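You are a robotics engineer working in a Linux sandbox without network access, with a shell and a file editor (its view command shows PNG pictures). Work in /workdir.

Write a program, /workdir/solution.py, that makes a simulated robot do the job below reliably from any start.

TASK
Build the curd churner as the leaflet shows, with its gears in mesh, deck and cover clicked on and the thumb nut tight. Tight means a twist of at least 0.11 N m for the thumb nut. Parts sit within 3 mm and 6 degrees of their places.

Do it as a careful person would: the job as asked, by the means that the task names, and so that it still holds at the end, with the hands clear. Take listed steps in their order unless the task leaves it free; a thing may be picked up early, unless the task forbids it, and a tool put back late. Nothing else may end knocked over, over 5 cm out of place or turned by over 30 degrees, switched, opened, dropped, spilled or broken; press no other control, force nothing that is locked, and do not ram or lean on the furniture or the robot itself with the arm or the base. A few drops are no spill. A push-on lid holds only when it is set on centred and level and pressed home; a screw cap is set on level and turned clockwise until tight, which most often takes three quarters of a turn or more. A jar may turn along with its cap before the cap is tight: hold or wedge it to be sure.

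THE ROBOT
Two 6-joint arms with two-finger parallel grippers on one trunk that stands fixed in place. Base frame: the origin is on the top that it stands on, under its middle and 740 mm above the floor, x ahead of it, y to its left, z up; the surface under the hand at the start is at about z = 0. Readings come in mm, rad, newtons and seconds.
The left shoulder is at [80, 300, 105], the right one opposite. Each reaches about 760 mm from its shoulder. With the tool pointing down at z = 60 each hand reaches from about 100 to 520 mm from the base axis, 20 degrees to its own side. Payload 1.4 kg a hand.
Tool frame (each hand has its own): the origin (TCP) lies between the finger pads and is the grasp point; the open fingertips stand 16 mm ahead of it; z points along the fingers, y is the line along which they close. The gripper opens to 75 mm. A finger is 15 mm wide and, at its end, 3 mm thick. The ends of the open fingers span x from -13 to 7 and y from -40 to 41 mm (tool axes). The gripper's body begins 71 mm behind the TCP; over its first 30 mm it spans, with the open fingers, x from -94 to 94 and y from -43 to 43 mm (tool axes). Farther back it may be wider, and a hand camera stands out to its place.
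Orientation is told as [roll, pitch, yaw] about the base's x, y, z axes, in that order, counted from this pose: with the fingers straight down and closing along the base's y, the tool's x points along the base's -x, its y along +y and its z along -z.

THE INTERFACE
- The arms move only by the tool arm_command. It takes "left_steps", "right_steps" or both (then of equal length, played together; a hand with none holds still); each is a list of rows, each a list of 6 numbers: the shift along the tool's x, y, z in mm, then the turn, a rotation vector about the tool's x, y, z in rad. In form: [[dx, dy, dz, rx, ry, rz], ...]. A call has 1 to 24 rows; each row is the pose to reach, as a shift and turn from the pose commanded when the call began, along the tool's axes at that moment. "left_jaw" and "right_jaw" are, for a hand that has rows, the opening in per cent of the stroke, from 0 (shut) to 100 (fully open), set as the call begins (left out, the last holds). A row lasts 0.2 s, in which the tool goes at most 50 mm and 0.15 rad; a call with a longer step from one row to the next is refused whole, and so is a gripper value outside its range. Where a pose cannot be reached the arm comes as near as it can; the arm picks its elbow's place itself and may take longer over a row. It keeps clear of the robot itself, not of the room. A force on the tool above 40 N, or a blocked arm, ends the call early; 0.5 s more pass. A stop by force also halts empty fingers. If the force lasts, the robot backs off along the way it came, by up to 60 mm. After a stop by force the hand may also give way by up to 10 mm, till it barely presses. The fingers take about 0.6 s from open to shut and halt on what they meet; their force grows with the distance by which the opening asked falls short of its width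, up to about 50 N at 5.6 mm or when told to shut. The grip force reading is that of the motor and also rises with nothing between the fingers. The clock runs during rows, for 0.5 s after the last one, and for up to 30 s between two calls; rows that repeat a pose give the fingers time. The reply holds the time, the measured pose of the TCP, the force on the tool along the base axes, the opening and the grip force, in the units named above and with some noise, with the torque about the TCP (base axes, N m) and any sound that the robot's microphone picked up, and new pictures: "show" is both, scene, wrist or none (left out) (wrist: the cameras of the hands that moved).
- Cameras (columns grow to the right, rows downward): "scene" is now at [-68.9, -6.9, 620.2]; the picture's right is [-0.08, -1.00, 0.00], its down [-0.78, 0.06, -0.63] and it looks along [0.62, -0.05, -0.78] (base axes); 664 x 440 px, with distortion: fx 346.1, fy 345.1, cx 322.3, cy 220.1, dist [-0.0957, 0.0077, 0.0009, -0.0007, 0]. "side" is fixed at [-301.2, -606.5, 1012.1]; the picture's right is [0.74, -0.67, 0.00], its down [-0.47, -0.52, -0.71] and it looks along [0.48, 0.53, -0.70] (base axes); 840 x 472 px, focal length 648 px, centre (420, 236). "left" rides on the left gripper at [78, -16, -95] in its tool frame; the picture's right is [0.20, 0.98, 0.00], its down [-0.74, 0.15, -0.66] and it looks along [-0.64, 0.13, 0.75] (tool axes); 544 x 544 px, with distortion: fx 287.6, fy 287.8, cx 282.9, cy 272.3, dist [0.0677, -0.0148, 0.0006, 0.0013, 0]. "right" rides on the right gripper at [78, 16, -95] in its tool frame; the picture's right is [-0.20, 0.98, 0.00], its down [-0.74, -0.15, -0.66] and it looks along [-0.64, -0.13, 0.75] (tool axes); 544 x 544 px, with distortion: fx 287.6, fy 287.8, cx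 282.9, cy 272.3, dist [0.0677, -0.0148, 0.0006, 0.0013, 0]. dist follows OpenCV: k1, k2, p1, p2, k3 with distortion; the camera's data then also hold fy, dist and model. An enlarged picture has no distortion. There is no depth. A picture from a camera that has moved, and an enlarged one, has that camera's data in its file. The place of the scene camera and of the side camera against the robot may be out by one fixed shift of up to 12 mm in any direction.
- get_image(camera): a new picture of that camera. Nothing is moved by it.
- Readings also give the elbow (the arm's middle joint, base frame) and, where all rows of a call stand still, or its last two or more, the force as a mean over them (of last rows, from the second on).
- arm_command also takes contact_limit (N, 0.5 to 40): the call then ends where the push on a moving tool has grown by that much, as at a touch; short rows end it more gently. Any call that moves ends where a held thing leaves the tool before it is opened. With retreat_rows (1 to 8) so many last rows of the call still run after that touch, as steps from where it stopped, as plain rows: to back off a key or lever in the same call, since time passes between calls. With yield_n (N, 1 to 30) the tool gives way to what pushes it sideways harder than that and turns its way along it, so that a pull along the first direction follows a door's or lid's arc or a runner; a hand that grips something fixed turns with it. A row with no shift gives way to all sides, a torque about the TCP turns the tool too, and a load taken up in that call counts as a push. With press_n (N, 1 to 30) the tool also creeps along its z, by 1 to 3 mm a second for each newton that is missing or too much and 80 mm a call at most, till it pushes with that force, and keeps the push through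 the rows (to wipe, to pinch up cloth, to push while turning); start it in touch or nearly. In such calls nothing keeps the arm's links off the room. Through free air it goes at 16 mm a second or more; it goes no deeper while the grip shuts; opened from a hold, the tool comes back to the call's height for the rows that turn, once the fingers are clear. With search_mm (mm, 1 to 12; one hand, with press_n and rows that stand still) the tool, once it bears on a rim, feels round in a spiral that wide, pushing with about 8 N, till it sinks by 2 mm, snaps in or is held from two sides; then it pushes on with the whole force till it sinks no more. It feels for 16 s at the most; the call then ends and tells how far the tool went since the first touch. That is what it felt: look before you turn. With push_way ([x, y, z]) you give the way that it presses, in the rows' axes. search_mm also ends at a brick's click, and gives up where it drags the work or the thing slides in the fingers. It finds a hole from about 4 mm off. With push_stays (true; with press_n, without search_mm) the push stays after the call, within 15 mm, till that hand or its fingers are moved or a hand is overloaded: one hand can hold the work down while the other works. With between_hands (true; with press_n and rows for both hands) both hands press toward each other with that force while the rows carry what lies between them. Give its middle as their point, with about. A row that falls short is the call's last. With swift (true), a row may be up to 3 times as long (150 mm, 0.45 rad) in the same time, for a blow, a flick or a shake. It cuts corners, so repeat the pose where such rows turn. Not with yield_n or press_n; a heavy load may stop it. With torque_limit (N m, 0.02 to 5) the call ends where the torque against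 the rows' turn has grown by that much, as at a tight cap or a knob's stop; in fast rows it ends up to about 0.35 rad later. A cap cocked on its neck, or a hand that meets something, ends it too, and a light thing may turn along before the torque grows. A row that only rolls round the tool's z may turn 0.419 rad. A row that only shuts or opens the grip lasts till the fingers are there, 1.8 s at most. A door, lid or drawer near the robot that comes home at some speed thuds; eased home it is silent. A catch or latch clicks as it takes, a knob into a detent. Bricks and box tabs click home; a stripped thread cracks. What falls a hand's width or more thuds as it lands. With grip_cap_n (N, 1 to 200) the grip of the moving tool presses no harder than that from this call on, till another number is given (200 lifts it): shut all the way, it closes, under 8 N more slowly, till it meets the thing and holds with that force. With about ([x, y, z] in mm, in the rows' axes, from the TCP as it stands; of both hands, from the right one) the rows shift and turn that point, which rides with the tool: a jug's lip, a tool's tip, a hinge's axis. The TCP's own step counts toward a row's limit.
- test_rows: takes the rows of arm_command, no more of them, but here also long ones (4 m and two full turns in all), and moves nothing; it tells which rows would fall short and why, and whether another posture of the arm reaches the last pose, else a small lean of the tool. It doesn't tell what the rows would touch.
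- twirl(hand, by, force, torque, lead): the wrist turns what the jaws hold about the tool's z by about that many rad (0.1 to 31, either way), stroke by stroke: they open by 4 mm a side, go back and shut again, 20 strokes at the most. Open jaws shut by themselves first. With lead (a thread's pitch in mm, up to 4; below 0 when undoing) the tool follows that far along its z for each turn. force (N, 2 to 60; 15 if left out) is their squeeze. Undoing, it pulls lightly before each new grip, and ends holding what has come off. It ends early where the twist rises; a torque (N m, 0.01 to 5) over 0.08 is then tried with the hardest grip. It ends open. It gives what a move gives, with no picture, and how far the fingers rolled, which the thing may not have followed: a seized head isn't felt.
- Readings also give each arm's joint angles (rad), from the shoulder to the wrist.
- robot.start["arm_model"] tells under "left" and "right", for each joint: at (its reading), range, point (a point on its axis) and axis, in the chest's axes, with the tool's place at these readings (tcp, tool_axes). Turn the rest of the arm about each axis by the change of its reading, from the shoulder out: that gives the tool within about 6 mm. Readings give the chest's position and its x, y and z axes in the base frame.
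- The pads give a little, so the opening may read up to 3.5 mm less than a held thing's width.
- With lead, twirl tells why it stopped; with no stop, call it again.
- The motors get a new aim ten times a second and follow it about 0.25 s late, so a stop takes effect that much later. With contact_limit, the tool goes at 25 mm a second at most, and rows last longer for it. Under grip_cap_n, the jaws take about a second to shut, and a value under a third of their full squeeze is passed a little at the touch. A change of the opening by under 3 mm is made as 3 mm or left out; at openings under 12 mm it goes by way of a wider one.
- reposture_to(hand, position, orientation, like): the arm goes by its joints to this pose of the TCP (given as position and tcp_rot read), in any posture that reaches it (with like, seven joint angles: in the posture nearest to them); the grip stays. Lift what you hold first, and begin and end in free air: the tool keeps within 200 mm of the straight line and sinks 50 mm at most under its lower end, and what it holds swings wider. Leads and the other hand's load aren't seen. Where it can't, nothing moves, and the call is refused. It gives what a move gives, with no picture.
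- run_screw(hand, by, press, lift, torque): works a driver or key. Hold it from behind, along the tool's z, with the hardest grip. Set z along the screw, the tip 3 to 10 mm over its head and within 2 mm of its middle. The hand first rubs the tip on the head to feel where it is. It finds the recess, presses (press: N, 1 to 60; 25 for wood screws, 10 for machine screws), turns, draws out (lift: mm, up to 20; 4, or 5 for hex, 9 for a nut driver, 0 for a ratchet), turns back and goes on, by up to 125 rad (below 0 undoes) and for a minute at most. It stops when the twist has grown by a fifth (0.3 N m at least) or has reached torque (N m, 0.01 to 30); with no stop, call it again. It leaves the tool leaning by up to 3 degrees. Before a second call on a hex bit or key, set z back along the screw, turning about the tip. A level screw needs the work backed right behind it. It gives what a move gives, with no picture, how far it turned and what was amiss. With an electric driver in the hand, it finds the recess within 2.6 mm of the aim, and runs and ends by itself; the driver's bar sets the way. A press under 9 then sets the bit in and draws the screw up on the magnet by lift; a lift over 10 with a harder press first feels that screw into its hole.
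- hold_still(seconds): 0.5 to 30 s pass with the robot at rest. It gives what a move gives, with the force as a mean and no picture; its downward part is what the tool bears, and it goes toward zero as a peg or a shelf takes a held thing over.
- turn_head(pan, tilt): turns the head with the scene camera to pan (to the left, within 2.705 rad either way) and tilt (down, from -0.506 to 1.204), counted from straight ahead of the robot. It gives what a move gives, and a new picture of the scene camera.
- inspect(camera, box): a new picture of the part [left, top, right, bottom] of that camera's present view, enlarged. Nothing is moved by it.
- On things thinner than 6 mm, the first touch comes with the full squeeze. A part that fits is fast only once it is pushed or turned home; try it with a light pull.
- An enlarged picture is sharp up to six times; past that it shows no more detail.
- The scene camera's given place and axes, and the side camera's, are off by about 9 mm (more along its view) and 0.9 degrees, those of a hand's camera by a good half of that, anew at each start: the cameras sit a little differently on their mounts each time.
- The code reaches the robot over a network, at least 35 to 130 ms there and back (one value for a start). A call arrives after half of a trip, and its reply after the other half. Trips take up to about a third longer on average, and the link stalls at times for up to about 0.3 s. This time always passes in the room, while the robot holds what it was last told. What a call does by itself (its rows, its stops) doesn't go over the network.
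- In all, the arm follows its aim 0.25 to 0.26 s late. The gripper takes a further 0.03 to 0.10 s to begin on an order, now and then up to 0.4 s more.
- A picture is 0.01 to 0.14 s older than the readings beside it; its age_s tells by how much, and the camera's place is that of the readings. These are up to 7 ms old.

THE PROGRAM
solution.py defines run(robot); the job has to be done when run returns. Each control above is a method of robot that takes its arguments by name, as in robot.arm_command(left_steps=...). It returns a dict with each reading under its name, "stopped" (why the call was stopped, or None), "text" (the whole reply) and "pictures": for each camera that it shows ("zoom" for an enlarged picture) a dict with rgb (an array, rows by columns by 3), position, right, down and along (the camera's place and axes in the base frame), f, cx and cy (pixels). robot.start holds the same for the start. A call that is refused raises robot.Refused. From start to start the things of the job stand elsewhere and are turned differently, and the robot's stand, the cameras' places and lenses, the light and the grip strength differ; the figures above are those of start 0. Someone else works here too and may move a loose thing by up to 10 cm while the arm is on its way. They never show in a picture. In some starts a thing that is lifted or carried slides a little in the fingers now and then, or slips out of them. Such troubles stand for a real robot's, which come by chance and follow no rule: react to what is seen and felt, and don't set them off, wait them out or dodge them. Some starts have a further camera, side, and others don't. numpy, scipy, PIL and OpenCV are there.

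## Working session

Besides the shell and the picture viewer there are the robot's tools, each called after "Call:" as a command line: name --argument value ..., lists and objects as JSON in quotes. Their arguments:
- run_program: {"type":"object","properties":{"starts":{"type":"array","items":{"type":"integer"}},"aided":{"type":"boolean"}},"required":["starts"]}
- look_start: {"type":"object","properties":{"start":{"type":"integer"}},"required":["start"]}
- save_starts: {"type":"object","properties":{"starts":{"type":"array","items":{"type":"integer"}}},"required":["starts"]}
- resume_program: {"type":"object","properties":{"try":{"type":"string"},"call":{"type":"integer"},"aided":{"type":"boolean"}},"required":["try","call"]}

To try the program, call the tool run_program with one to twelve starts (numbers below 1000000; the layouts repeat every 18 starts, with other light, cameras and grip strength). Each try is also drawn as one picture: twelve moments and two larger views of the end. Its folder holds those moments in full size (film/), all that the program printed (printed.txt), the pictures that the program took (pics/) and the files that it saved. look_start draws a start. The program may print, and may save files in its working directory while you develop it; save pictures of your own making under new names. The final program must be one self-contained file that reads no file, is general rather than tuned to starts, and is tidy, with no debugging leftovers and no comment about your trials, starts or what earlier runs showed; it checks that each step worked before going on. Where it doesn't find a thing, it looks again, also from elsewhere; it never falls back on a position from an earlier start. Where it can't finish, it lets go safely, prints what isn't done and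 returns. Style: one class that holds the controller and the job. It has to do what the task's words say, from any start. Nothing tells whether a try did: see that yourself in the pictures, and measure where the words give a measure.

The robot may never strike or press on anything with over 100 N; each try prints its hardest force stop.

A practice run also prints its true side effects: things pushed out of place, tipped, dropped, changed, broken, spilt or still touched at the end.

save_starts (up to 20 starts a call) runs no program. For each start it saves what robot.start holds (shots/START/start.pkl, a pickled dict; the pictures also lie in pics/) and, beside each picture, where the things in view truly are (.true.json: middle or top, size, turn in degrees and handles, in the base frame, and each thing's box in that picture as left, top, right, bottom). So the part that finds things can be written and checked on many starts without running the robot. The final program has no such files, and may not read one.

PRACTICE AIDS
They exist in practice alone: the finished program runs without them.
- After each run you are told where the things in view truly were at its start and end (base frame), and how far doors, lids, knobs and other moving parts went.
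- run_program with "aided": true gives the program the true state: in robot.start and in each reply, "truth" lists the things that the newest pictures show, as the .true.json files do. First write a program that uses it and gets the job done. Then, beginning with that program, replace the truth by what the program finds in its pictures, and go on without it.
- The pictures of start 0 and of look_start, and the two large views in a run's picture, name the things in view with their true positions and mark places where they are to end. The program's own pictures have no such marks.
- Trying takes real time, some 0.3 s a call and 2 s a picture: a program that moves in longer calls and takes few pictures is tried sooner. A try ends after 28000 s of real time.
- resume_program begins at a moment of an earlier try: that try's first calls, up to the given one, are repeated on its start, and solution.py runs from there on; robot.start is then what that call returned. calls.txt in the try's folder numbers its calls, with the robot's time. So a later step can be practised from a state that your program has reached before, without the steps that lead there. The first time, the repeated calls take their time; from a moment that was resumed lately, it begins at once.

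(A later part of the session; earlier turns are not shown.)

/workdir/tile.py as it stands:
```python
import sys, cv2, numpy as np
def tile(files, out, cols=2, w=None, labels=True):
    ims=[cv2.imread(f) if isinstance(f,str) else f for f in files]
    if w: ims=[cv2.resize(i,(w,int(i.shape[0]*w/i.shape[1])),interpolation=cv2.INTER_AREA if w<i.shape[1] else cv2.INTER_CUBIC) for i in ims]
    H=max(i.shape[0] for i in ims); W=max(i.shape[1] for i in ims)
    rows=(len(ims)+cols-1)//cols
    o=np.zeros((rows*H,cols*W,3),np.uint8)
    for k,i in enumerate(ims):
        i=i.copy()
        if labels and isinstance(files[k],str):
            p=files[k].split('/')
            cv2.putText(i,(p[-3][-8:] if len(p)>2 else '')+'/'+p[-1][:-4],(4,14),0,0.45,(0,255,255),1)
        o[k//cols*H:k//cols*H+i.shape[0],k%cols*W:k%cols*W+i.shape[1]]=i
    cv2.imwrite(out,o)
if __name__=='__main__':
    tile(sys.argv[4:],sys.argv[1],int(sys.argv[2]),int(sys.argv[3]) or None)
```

View /workdir/v/a.png

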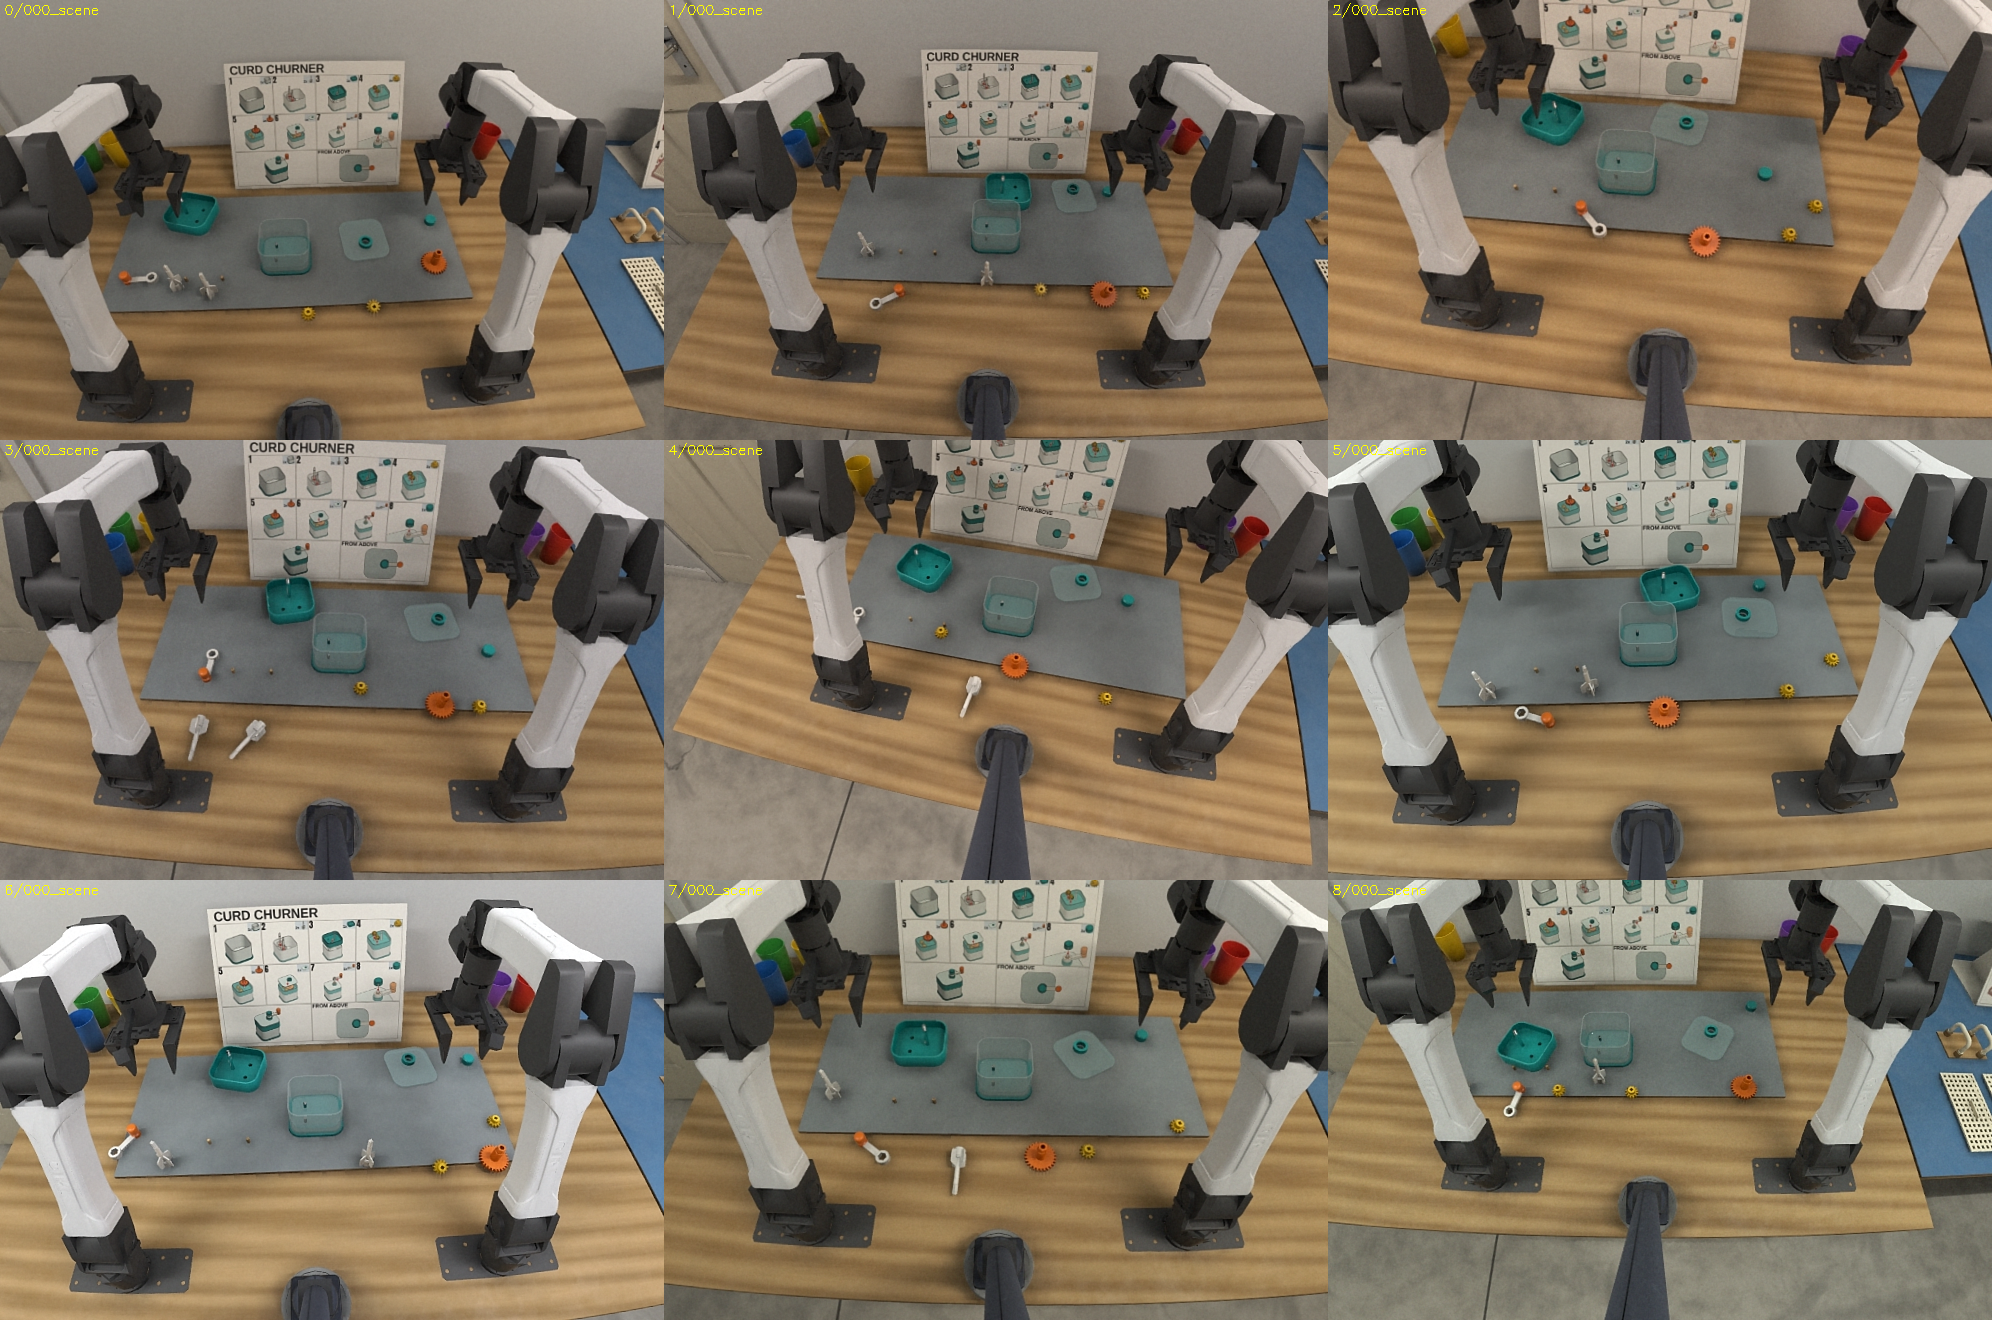

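View /workdir/v/b.png

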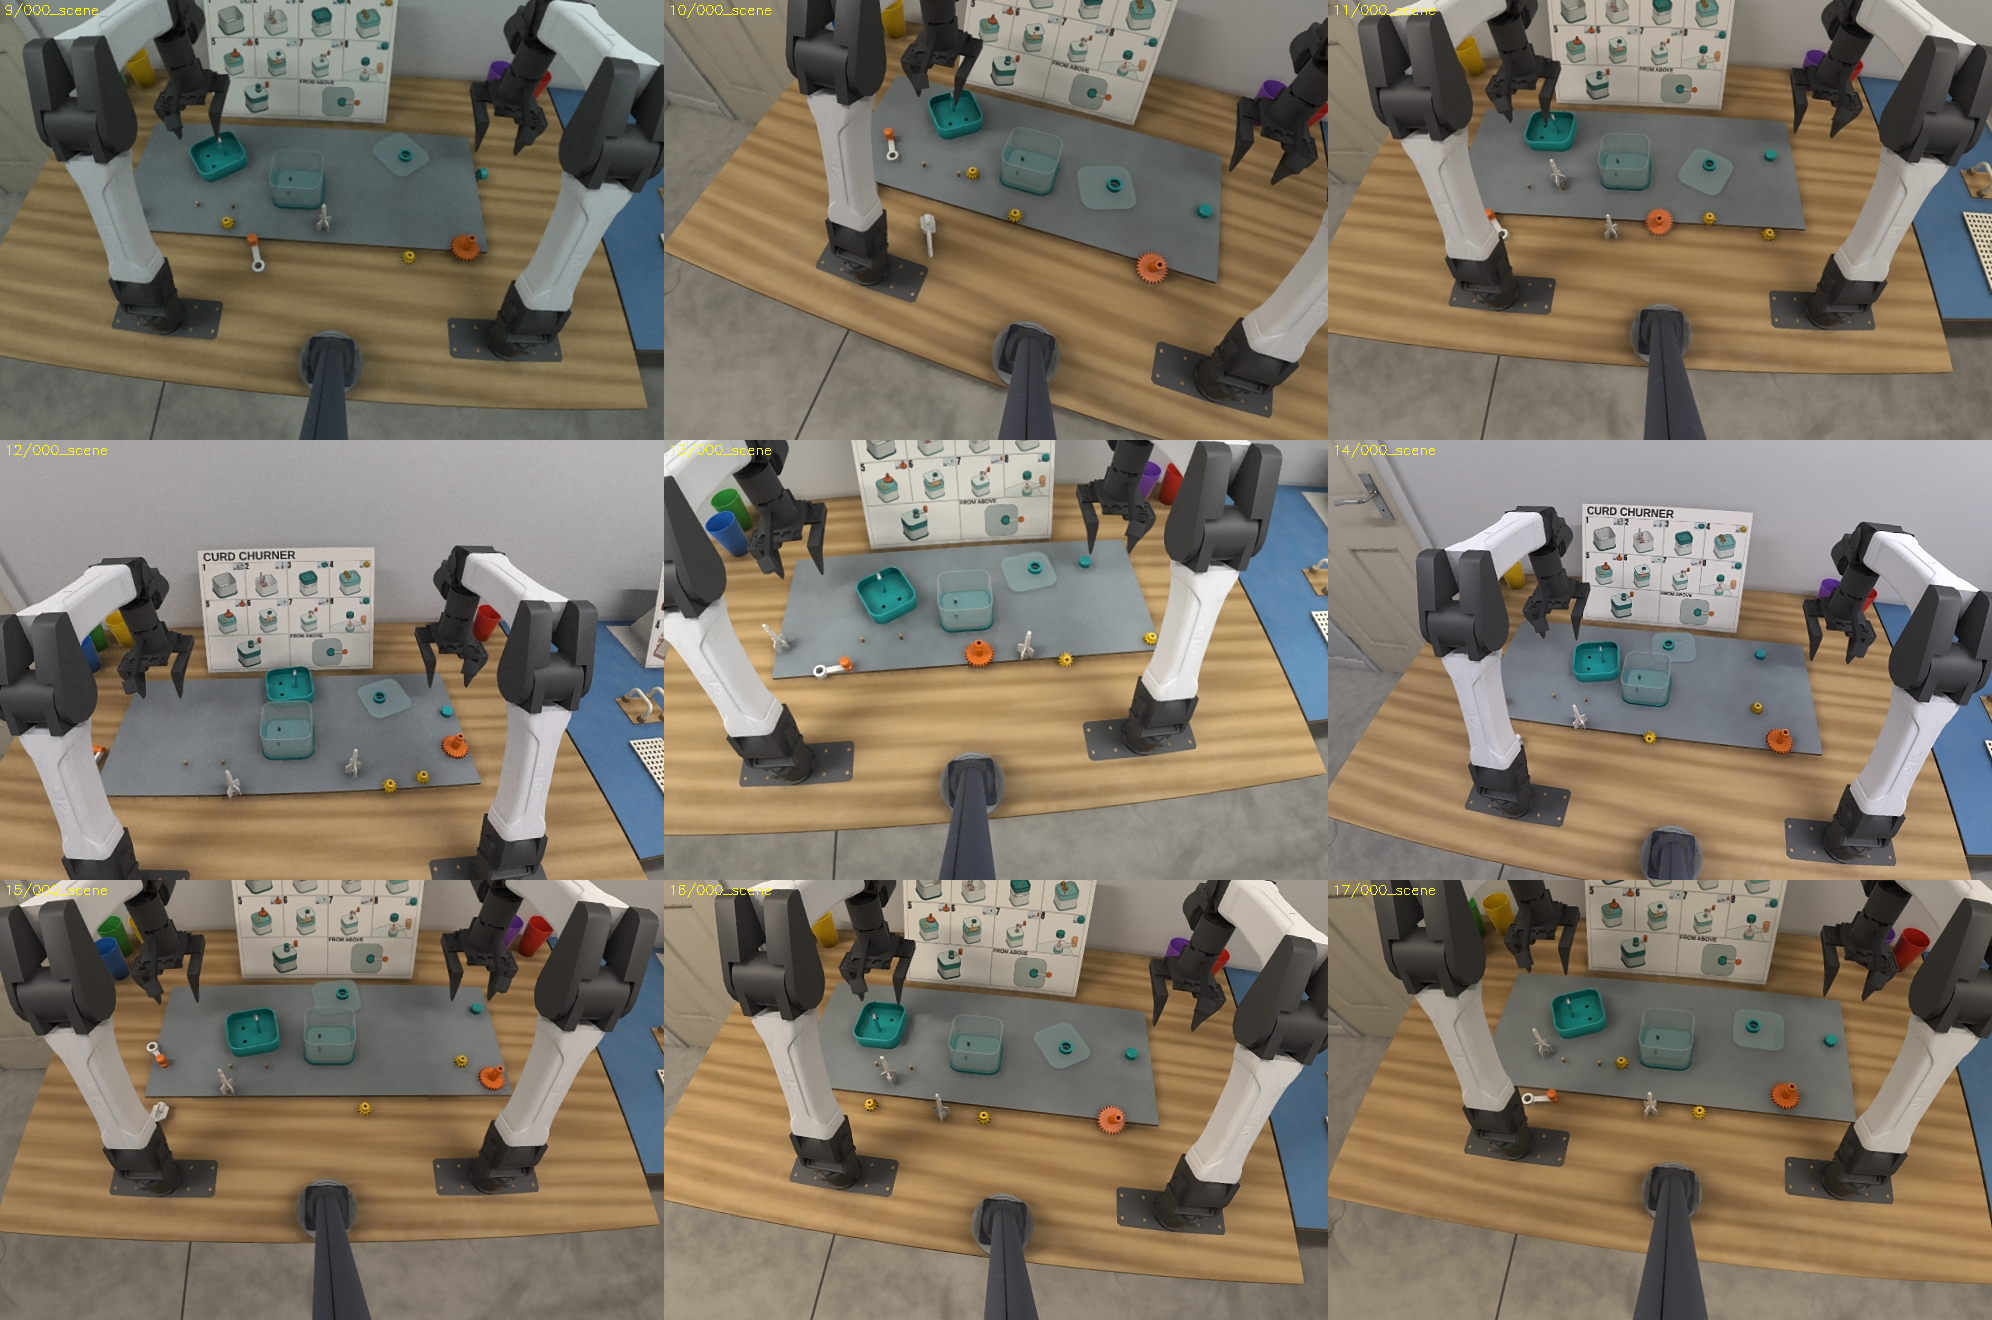

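```bash
cd /workdir
cat > lib.py <<'EOF'
import numpy as np, cv2, pickle, json
from scipy.spatial.transform import Rotation as Ro
R0=np.diag([-1.,1.,-1.])
def rv(v): return cv2.Rodrigues(np.asarray(v,float).reshape(3,1))[0]
def vr(R): return Ro.from_matrix(R).as_rotvec()
def T(R=None,p=(0,0,0)):
    M=np.eye(4)
    if R is not None: M[:3,:3]=R
    M[:3,3]=p
    return M
def inv(M): return T(M[:3,:3].T,-M[:3,:3].T@M[:3,3])
def Rx(a): return rv([a,0,0])
def Ry(a): return rv([0,a,0])
def Rz(a): return rv([0,0,a])
def pose(r,h):
    return T(Ro.from_euler('xyz',r[h+'_tcp_rot']).as_matrix()@R0, r[h+'_position'])
def ap(M,P): return np.asarray(P,float)@M[:3,:3].T+M[:3,3]
J=[0,1,3,4,5,6]
class Arm:
    def __init__(s,start,h):
        m=start['arm_model'][h]; c=np.array(start['chest position'])
        s.at=np.array(m['at'])[J]; s.rng=np.array(m['range'])[J]
        s.pt=np.array(m['point'])[J]+c; s.ax=np.array(m['axis'])[J]; s.ax/=np.linalg.norm(s.ax,axis=1)[:,None]
        U,_,V=np.linalg.svd(np.array(m['tool_axes']).T)
        s.T0=T(U@V,np.array(m['tcp'])+c)
    def fk(s,q,full=False):
        M=np.eye(4); P=[];A=[]
        for i in range(6):
            P.append(ap(M,s.pt[i])); A.append(M[:3,:3]@s.ax[i])
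            R=rv(s.ax[i]*(q[i]-s.at[i]))
            M=M@T(R,s.pt[i]-R@s.pt[i])
        M=M@s.T0
        return (M,np.array(P),np.array(A)) if full else M
    def jac(s,q):
        M,P,A=s.fk(q,True)
        return M,np.vstack([np.cross(A,M[:3,3]-P).T,A.T])
    def ik(s,G,q=None,n=40):
        q=np.array(s.at if q is None else q,float)
        W=np.array([1,1,1,200,200,200.])
        for _ in range(n):
            M,Jc=s.jac(q)
            e=np.r_[G[:3,3]-M[:3,3],vr(G[:3,:3]@M[:3,:3].T)]*W
            if np.abs(e).max()<0.02: break
            Jw=Jc*W[:,None]
            d=np.linalg.solve(Jw.T@Jw+25*np.eye(6),Jw.T@e)
            q=q+d*min(1,0.5/np.abs(d).max())
        return q,np.abs(e).max(),np.minimum(q-s.rng[:,0],s.rng[:,1]-q)
def tool(p,yaw=0,lean=0,side=0):
    """fingers down, turned by yaw about z; lean>0 points the fingers away from the camera side (outward)"""
    return T(Rz(yaw)@Ry(-lean)@Rx(side)@R0,p)
EOF
python3 - <<'EOF'
from lib import *
np.set_printoptions(precision=2,suppress=True,linewidth=150)
d=pickle.load(open('shots/0/start.pkl','rb'))
for h in('left','right'):
    a=Arm(d,h); print(a.fk(np.array(d[h+'_joint angles'])[J])); print(pose(d,h))
a=Arm(d,'left')
print(ap(inv(a.T0),a.pt), a.ax@a.T0[:3,:3])
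for r in (150,200,250,300,350,390,420,470):
    for z in (20,60,100,140,170,200):
        out=[]
        for yaw in (0,45,90,110):
            for lean in range(0,60,2):
                G=T(Ry(-np.radians(lean))@Rz(np.radians(yaw))@R0,[60+r,300,z])
                q,e,m=a.ik(G)
                if e<0.1 and m.min()>0.05: break
            out.append(lean)
        print(r,z,out,end=' | ')
    print()
EOF
```

```text
[[ -1.    -0.    -0.02 395.42]
 [ -0.     1.    -0.   295.82]
 [  0.02  -0.    -1.   113.1 ]
 [  0.     0.     0.     1.  ]]
[[ -1.    -0.01  -0.02 395.4 ]
 [ -0.     1.    -0.01 295.8 ]
 [  0.02  -0.    -1.   113.  ]
 [  0.     0.     0.     1.  ]]
[[  -1.      0.     -0.03  397.14]
 [   0.      1.      0.   -295.53]
 [   0.03    0.     -1.    119.12]
 [   0.      0.      0.      1.  ]]
[[  -1.      0.     -0.03  397.  ]
 [   0.      1.      0.01 -295.5 ]
 [   0.03    0.     -1.    119.  ]
 [   0.      0.      0.      1.  ]]
[[ 334.58    6.08   55.78]
 [ 315.44    5.57   14.47]
 [ 207.87    2.84 -226.62]
 [ -43.99   -0.44 -240.37]
 [ -83.44   -0.5  -166.38]
 [ -43.97    0.07 -131.05]] [[-0.02  0.01  1.  ]
 [-0.01  1.   -0.01]
 [-0.01  1.   -0.01]
 [-0.01  1.   -0.01]
 [-1.   -0.01 -0.  ]
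 [-0.    0.   -1.  ]]
150 20 [0, 0, 0, 0] | 150 60 [0, 0, 0, 0] | 150 100 [0, 0, 0, 0] | 150 140 [0, 0, 0, 4] | 150 170 [6, 8, 12, 14] | 150 200 [16, 18, 22, 24] | 
200 20 [0, 0, 0, 0] | 200 60 [0, 0, 0, 0] | 200 100 [0, 0, 0, 0] | 200 140 [0, 0, 0, 0] | 200 170 [2, 2, 4, 6] | 200 200 [10, 12, 12, 14] | 
250 20 [0, 0, 0, 0] | 250 60 [0, 0, 0, 0] | 250 100 [0, 0, 0, 0] | 250 140 [0, 0, 0, 0] | 250 170 [2, 2, 2, 2] | 250 200 [10, 10, 8, 10] | 
300 20 [0, 0, 0, 0] | 300 60 [0, 0, 0, 0] | 300 100 [0, 0, 0, 0] | 300 140 [0, 0, 0, 0] | 300 170 [4, 4, 2, 2] | 300 200 [10, 10, 8, 8] | 
350 20 [0, 0, 0, 0] | 350 60 [0, 0, 0, 0] | 350 100 [0, 0, 0, 0] | 350 140 [2, 0, 0, 0] | 350 170 [8, 6, 4, 4] | 350 200 [14, 12, 10, 8] | 
390 20 [0, 0, 0, 0] | 390 60 [0, 0, 0, 0] | 390 100 [0, 0, 0, 0] | 390 140 [6, 4, 2, 0] | 390 170 [10, 10, 6, 6] | 390 200 [16, 14, 12, 10] | 
420 20 [0, 0, 0, 0] | 420 60 [0, 0, 0, 0] | 420 100 [4, 2, 0, 0] | 420 140 [10, 8, 4, 2] | 420 170 [14, 12, 8, 8] | 420 200 [20, 18, 14, 12] | 
470 20 [2, 0, 0, 0] | 470 60 [6, 4, 0, 0] | 470 100 [12, 10, 4, 2] | 470 140 [16, 14, 10, 8] | 470 170 [20, 18, 14, 12] | 470 200 [26, 24, 18, 16] | 
```

```bash
cd /workdir; cat > dev.py <<'EOF'
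from lib import *
np.set_printoptions(precision=2,suppress=True,linewidth=170)
class Dev:
    def __init__(s,robot):
        s.rb=robot; s.r=robot.start
        d=robot.start if 'arm_model' in robot.start else pickle.load(open('/workdir/shots/0/start.pkl','rb'))
        s.arm={h:Arm(d,h) for h in('left','right')}
        s.cmd={h:pose(s.r,h) for h in s.arm}
        s.log=[]; s.n=0
    def pose(s,h): return pose(s.r,h)
    def q(s,h): return np.array(s.r[h+'_joint angles'])[J]
    def rows(s,h,G,step=30,ang=0.12,hold=0):
        C=s.cmd[h]; D=inv(C)@G; w=vr(D[:3,:3])
        n=max(1,int(np.ceil(max(np.linalg.norm(D[:3,3])/step,np.linalg.norm(w)/ang))))
        n=min(n,24-hold)
        return [list(np.r_[D[:3,3],w]*min(1,(i+1)/n)) for i in range(n+hold)]
    def move(s,h,G,jaw=None,step=30,ang=0.12,hold=0,quiet=False,**k):
        if jaw is not None: k[h+'_jaw']=jaw
        s.r=s.rb.arm_command(**{h+'_steps':s.rows(h,G,step,ang,hold)},**k)
        s.cmd[h]=G.copy()
        M=s.pose(h)
        qc=s.arm[h].ik(G,s.q(h))[0]
        if not quiet: print(h[0],'t%.1f'%s.r['t'],'cmd',G[:3,3],'err',M[:3,3]-G[:3,3],np.degrees(vr(M[:3,:3]@G[:3,:3].T)),'dq',(s.q(h)-qc)*1000,'F',s.r[h+'_contact_force'],s.r[h+'_wrist_torque'],'o',s.r[h+'_opening'],s.r['stopped'] or '')
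        return s.r
    def zoom(s,cam,box,tag=''):
        r=s.rb.inspect(camera=cam,box=[int(b) for b in box]); s.keep(r['pictures']['zoom'],cam,tag); return r['pictures']['zoom']
    def pic(s,cam,tag=''):
        r=s.rb.get_image(camera=cam); s.keep(r['pictures'][cam],cam,tag); return r['pictures'][cam]
    def keep(s,p,cam,tag):
        s.n+=1
        rd={k:v for k,v in s.r.items() if k not in('pictures',)}
        pickle.dump(dict(p=p,cam=cam,tag=tag,r=rd),open('k%03d_%s_%s.pkl'%(s.n,cam,tag),'wb'))
    def look(s,cam,c,P,half,tag=''):
        u=proj(c,P); 
        ar=664/440 if cam=='scene' else 840/472 if cam=='side' else 1
        return s.zoom(cam,[u[0]-half*ar,u[1]-half,u[0]+half*ar,u[1]+half],tag)
def proj(c,P):
    d=np.asarray(P,float)-c['position']; x=d@np.array(c['right'])/(d@np.array(c['along'])); y=d@np.array(c['down'])/(d@np.array(c['along']))
    k=c.get('dist',[0]*5); r2=x*x+y*y; g=1+k[0]*r2+k[1]*r2*r2
    xd=x*g+2*k[2]*x*y+k[3]*(r2+2*x*x); yd=y*g+k[2]*(r2+2*y*y)+2*k[3]*x*y
    return np.stack([c['cx']+c['f']*xd,c['cy']+c.get('fy',c['f'])*yd],-1)
EOF
cat > solution.py <<'EOF'
import sys,os,time; sys.path.insert(0,'/workdir')
from dev import *
def run(robot):
    print(os.getcwd())
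    s=Dev(robot); h='left'
    t0=time.time()
    s.move(h,s.cmd[h]); print(s.r['text'])
    G=tool([330,220,170],yaw=-0.3,lean=0.25)
    s.move(h,G); s.move(h,G); s.move(h,G,hold=5)
    for ax in range(3):
        for d in [1]*5+[-1]*8+[3]:
            G=G.copy(); G[ax,3]+=d
            s.move(h,G)
    for ax in range(3):
        for d in [1]*3+[-1]*4+[1]:
            G=G.copy(); G[:3,:3]=rv(np.eye(3)[ax]*np.radians(d))@G[:3,:3]
            s.move(h,G)
    print('time',time.time()-t0)
    t0=time.time()
    c=s.pic('scene'); print('time',time.time()-t0)
    s.look('scene',c,s.pose(h)[:3,3]+[0,0,40],70); print('time',time.time()-t0)
    c=s.pic('side');s.look('side',c,s.pose(h)[:3,3]+[0,0,40],80)
    s.pic('left')
    s.move(h,G,jaw=0,hold=5);s.pic('left')
    c=s.pic('side');s.look('side',c,s.pose(h)[:3,3]+[0,0,40],80)
    s.move('right',tool([330,-60,200],yaw=1.4,lean=0.9))
    s.pic('right'); s.pic('side')
    print(robot.test_rows(right_steps=[[0,0,-300,0,0,0]])['text'])
EOF
```

```text
(no output)
```

Call:
run_program --starts '[0]'

```text
start 0: the program ran to its end; ended at 66 s after 83 calls; force stops 0; side effects: none; picture: runs/003_start0/film.png
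truly, at the start (base frame, mm): churner beater middle [257.0, 190.0, 51.0], turned 103.0 degrees; small gear middle [216.0, -131.0, 14.0], turned -146.0 degrees; churner beater middle [276.0, 260.0, 51.0], turned 71.0 degrees; small gear middle [210.0, -4.0, 9.0], turned -151.0 degrees; big gear middle [308.0, -275.0, 32.0], turned -134.0 degrees; churner crank middle [295.0, 344.0, 24.0], turned 93.0 degrees; gear deck middle [464.0, 263.0, 43.0], turned 75.0 degrees; gear cover middle [378.0, -132.0, 18.0], turned -174.0 degrees; thumb nut middle [423.0, -295.0, 17.0], turned -177.0 degrees; churner jar middle [345.0, 40.0, 44.0], turned -90.0 degrees; churner work board middle [375.0, 40.0, 12.0], turned -90.0 degrees; purple stock tumbler middle [680.0, -425.0, 45.0], turned 90.0 degrees; blue stock tumbler middle [585.0, 575.0, 45.0], turned 90.0 degrees; churner leaflet middle [652.0, -38.0, 133.0], turned -90.0 degrees; red stock tumbler middle [675.0, -510.0, 45.0], turned 90.0 degrees; yellow stock tumbler middle [685.0, 505.0, 45.0], turned 90.0 degrees
truly, at the end (base frame, mm): churner beater middle [257.0, 190.0, 51.0], turned 103.0 degrees; small gear middle [216.0, -131.0, 14.0], turned -146.0 degrees; churner beater middle [276.0, 260.0, 51.0], turned 71.0 degrees; small gear middle [210.0, -4.0, 9.0], turned -151.0 degrees; big gear middle [308.0, -275.0, 32.0], turned -134.0 degrees; churner crank middle [295.0, 344.0, 24.0], turned 93.0 degrees; gear deck middle [464.0, 263.0, 43.0], turned 75.0 degrees; gear cover middle [378.0, -132.0, 18.0], turned -174.0 degrees; thumb nut middle [423.0, -295.0, 17.0], turned -177.0 degrees; churner jar middle [345.0, 40.0, 44.0], turned -90.0 degrees; churner work board middle [375.0, 40.0, 12.0], turned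 -90.0 degrees; churner leaflet middle [652.0, -38.0, 133.0], turned -90.0 degrees
.02] o 75.0 
l t49.5 cmd [330. 220. 170.] err [ 0.5 -0.5 -0.7] [-0.08  0.64 -0.13] dq [-2.65 11.45 -8.16  8.43 -5.44 -3.29] F [3.4, -0.9, 2.8] [-0.03, 0.1, 0.02] o 75.0 
l t50.3 cmd [330. 220. 170.] err [ 0.1  0.  -0.7] [-0.31  0.88 -0.02] dq [ -7.67  11.08 -10.71  12.09 -11.01  -5.01] F [2.5, -0.9, 1.4] [-0.03, 0.12, -0.01] o 75.0 
l t51.1 cmd [330. 220. 170.] err [ 0.7  0.  -0.5] [-0.38  0.52 -0.06] dq [-7.67  7.71 -6.26  4.79 -9.54 -6.66] F [5.3, -0.4, 3.9] [0.03, 0.09, 0.0] o 75.0 
l t52.0 cmd [330. 220. 170.] err [-0.1  0.7 -0.5] [-0.3  -0.21 -0.06] dq [-4.69 -5.88  9.23 -7.86 -4.02 -5.  ] F [-2.9, 1.1, -2.5] [0.01, -0.01, 0.02] o 75.0 
l t52.8 cmd [330. 220. 170.] err [-0.2  0.5 -0.4] [-0.35 -0.2  -0.38] dq [ -4.6   -5.85   9.21  -7.82  -6.33 -10.82] F [-0.8, 0.3, -0.3] [-0.01, -0.04, -0.05] o 75.0 
l t53.6 cmd [330. 220. 170.] err [-0.1  0.5 -0.4] [-0.08 -0.28 -0.34] dq [-2.51 -5.89  9.24 -7.92 -2.61 -6.65] F [-0.9, 0.2, -1.5] [-0.02, -0.01, -0.07] o 75.0 
l t54.4 cmd [330. 220. 170.] err [-1.   0.9 -0.7] [-0.18 -0.01 -0.75] dq [ -4.42  -5.88   9.24  -3.99  -7.89 -15.48] F [-2.1, -0.4, -1.5] [-0.02, -0.03, -0.06] o 75.0 
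l t55.2 cmd [330. 220. 170.] err [-0.9  1.  -0.6] [-0.18 -0.01  0.25] dq [-5.52 -5.89  9.24 -3.91 -3.6   0.33] F [-1.9, 0.6, -1.9] [0.01, -0.02, -0.05] o 75.0 
l t56.0 cmd [330. 220. 170.] err [-0.9  0.9 -0.6] [-0.18 -0.01  0.73] dq [-4.61 -5.88  9.23 -3.85  0.69 10.14] F [-2.7, 0.5, -2.6] [0.03, -0.03, 0.07] o 75.0 
l t56.8 cmd [330. 220. 170.] err [-0.5  1.5 -0.6] [ 0.09 -0.09  0.6 ] dq [-4.7  -5.87  9.22 -3.87  4.99  5.97] F [-0.8, -0.1, -0.7] [0.02, -0.02, 0.06] o 75.0 
l t57.6 cmd [330. 220. 170.] err [-0.6  1.3 -0.5] [ 0.3  -0.16  0.91] dq [-2.78 -5.89  9.24 -3.92  7.28 11.79] F [-0.5, 0.5, 0.3] [0.0, -0.01, 0.07] o 75.0 
l t58.5 cmd [330. 220. 170.] err [-0.9  0.9 -0.6] [ 0.2  -0.12 -0.06] dq [-0.68 -5.9   9.25 -3.88  2.99 -3.01] F [2.8, 0.5, 0.3] [-0.02, -0.07, -0.12] o 75.0 
time 25.33827042579651
time 0.5727481842041016
time 1.0550940036773682
l t61.4 cmd [330. 220. 170.] err [-0.8  0.6 -0.6] [ 0.16 -0.23 -0.11] dq [-0.68 -5.9   9.25 -3.88  2.99 -3.01] F [-1.0, 0.1, -0.3] [-0.02, -0.01, -0.04] o 0.0 
r t65.2 cmd [330. -60. 200.] err [ 3.2 -1.  -2.6] [-0.64  0.63 -0.81] dq [ -2.21  14.88 -11.17   5.98  11.04   9.23] F [0.8, -0.5, 1.5] [0.0, 0.06, 0.0] o 75.0 
right hand would fall short: row 1 (row 1: joint 4 at its end (1 is at the shoulder); short by 154.0 mm and 0.0 rad; no clear posture reaches the last pose from here)
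```

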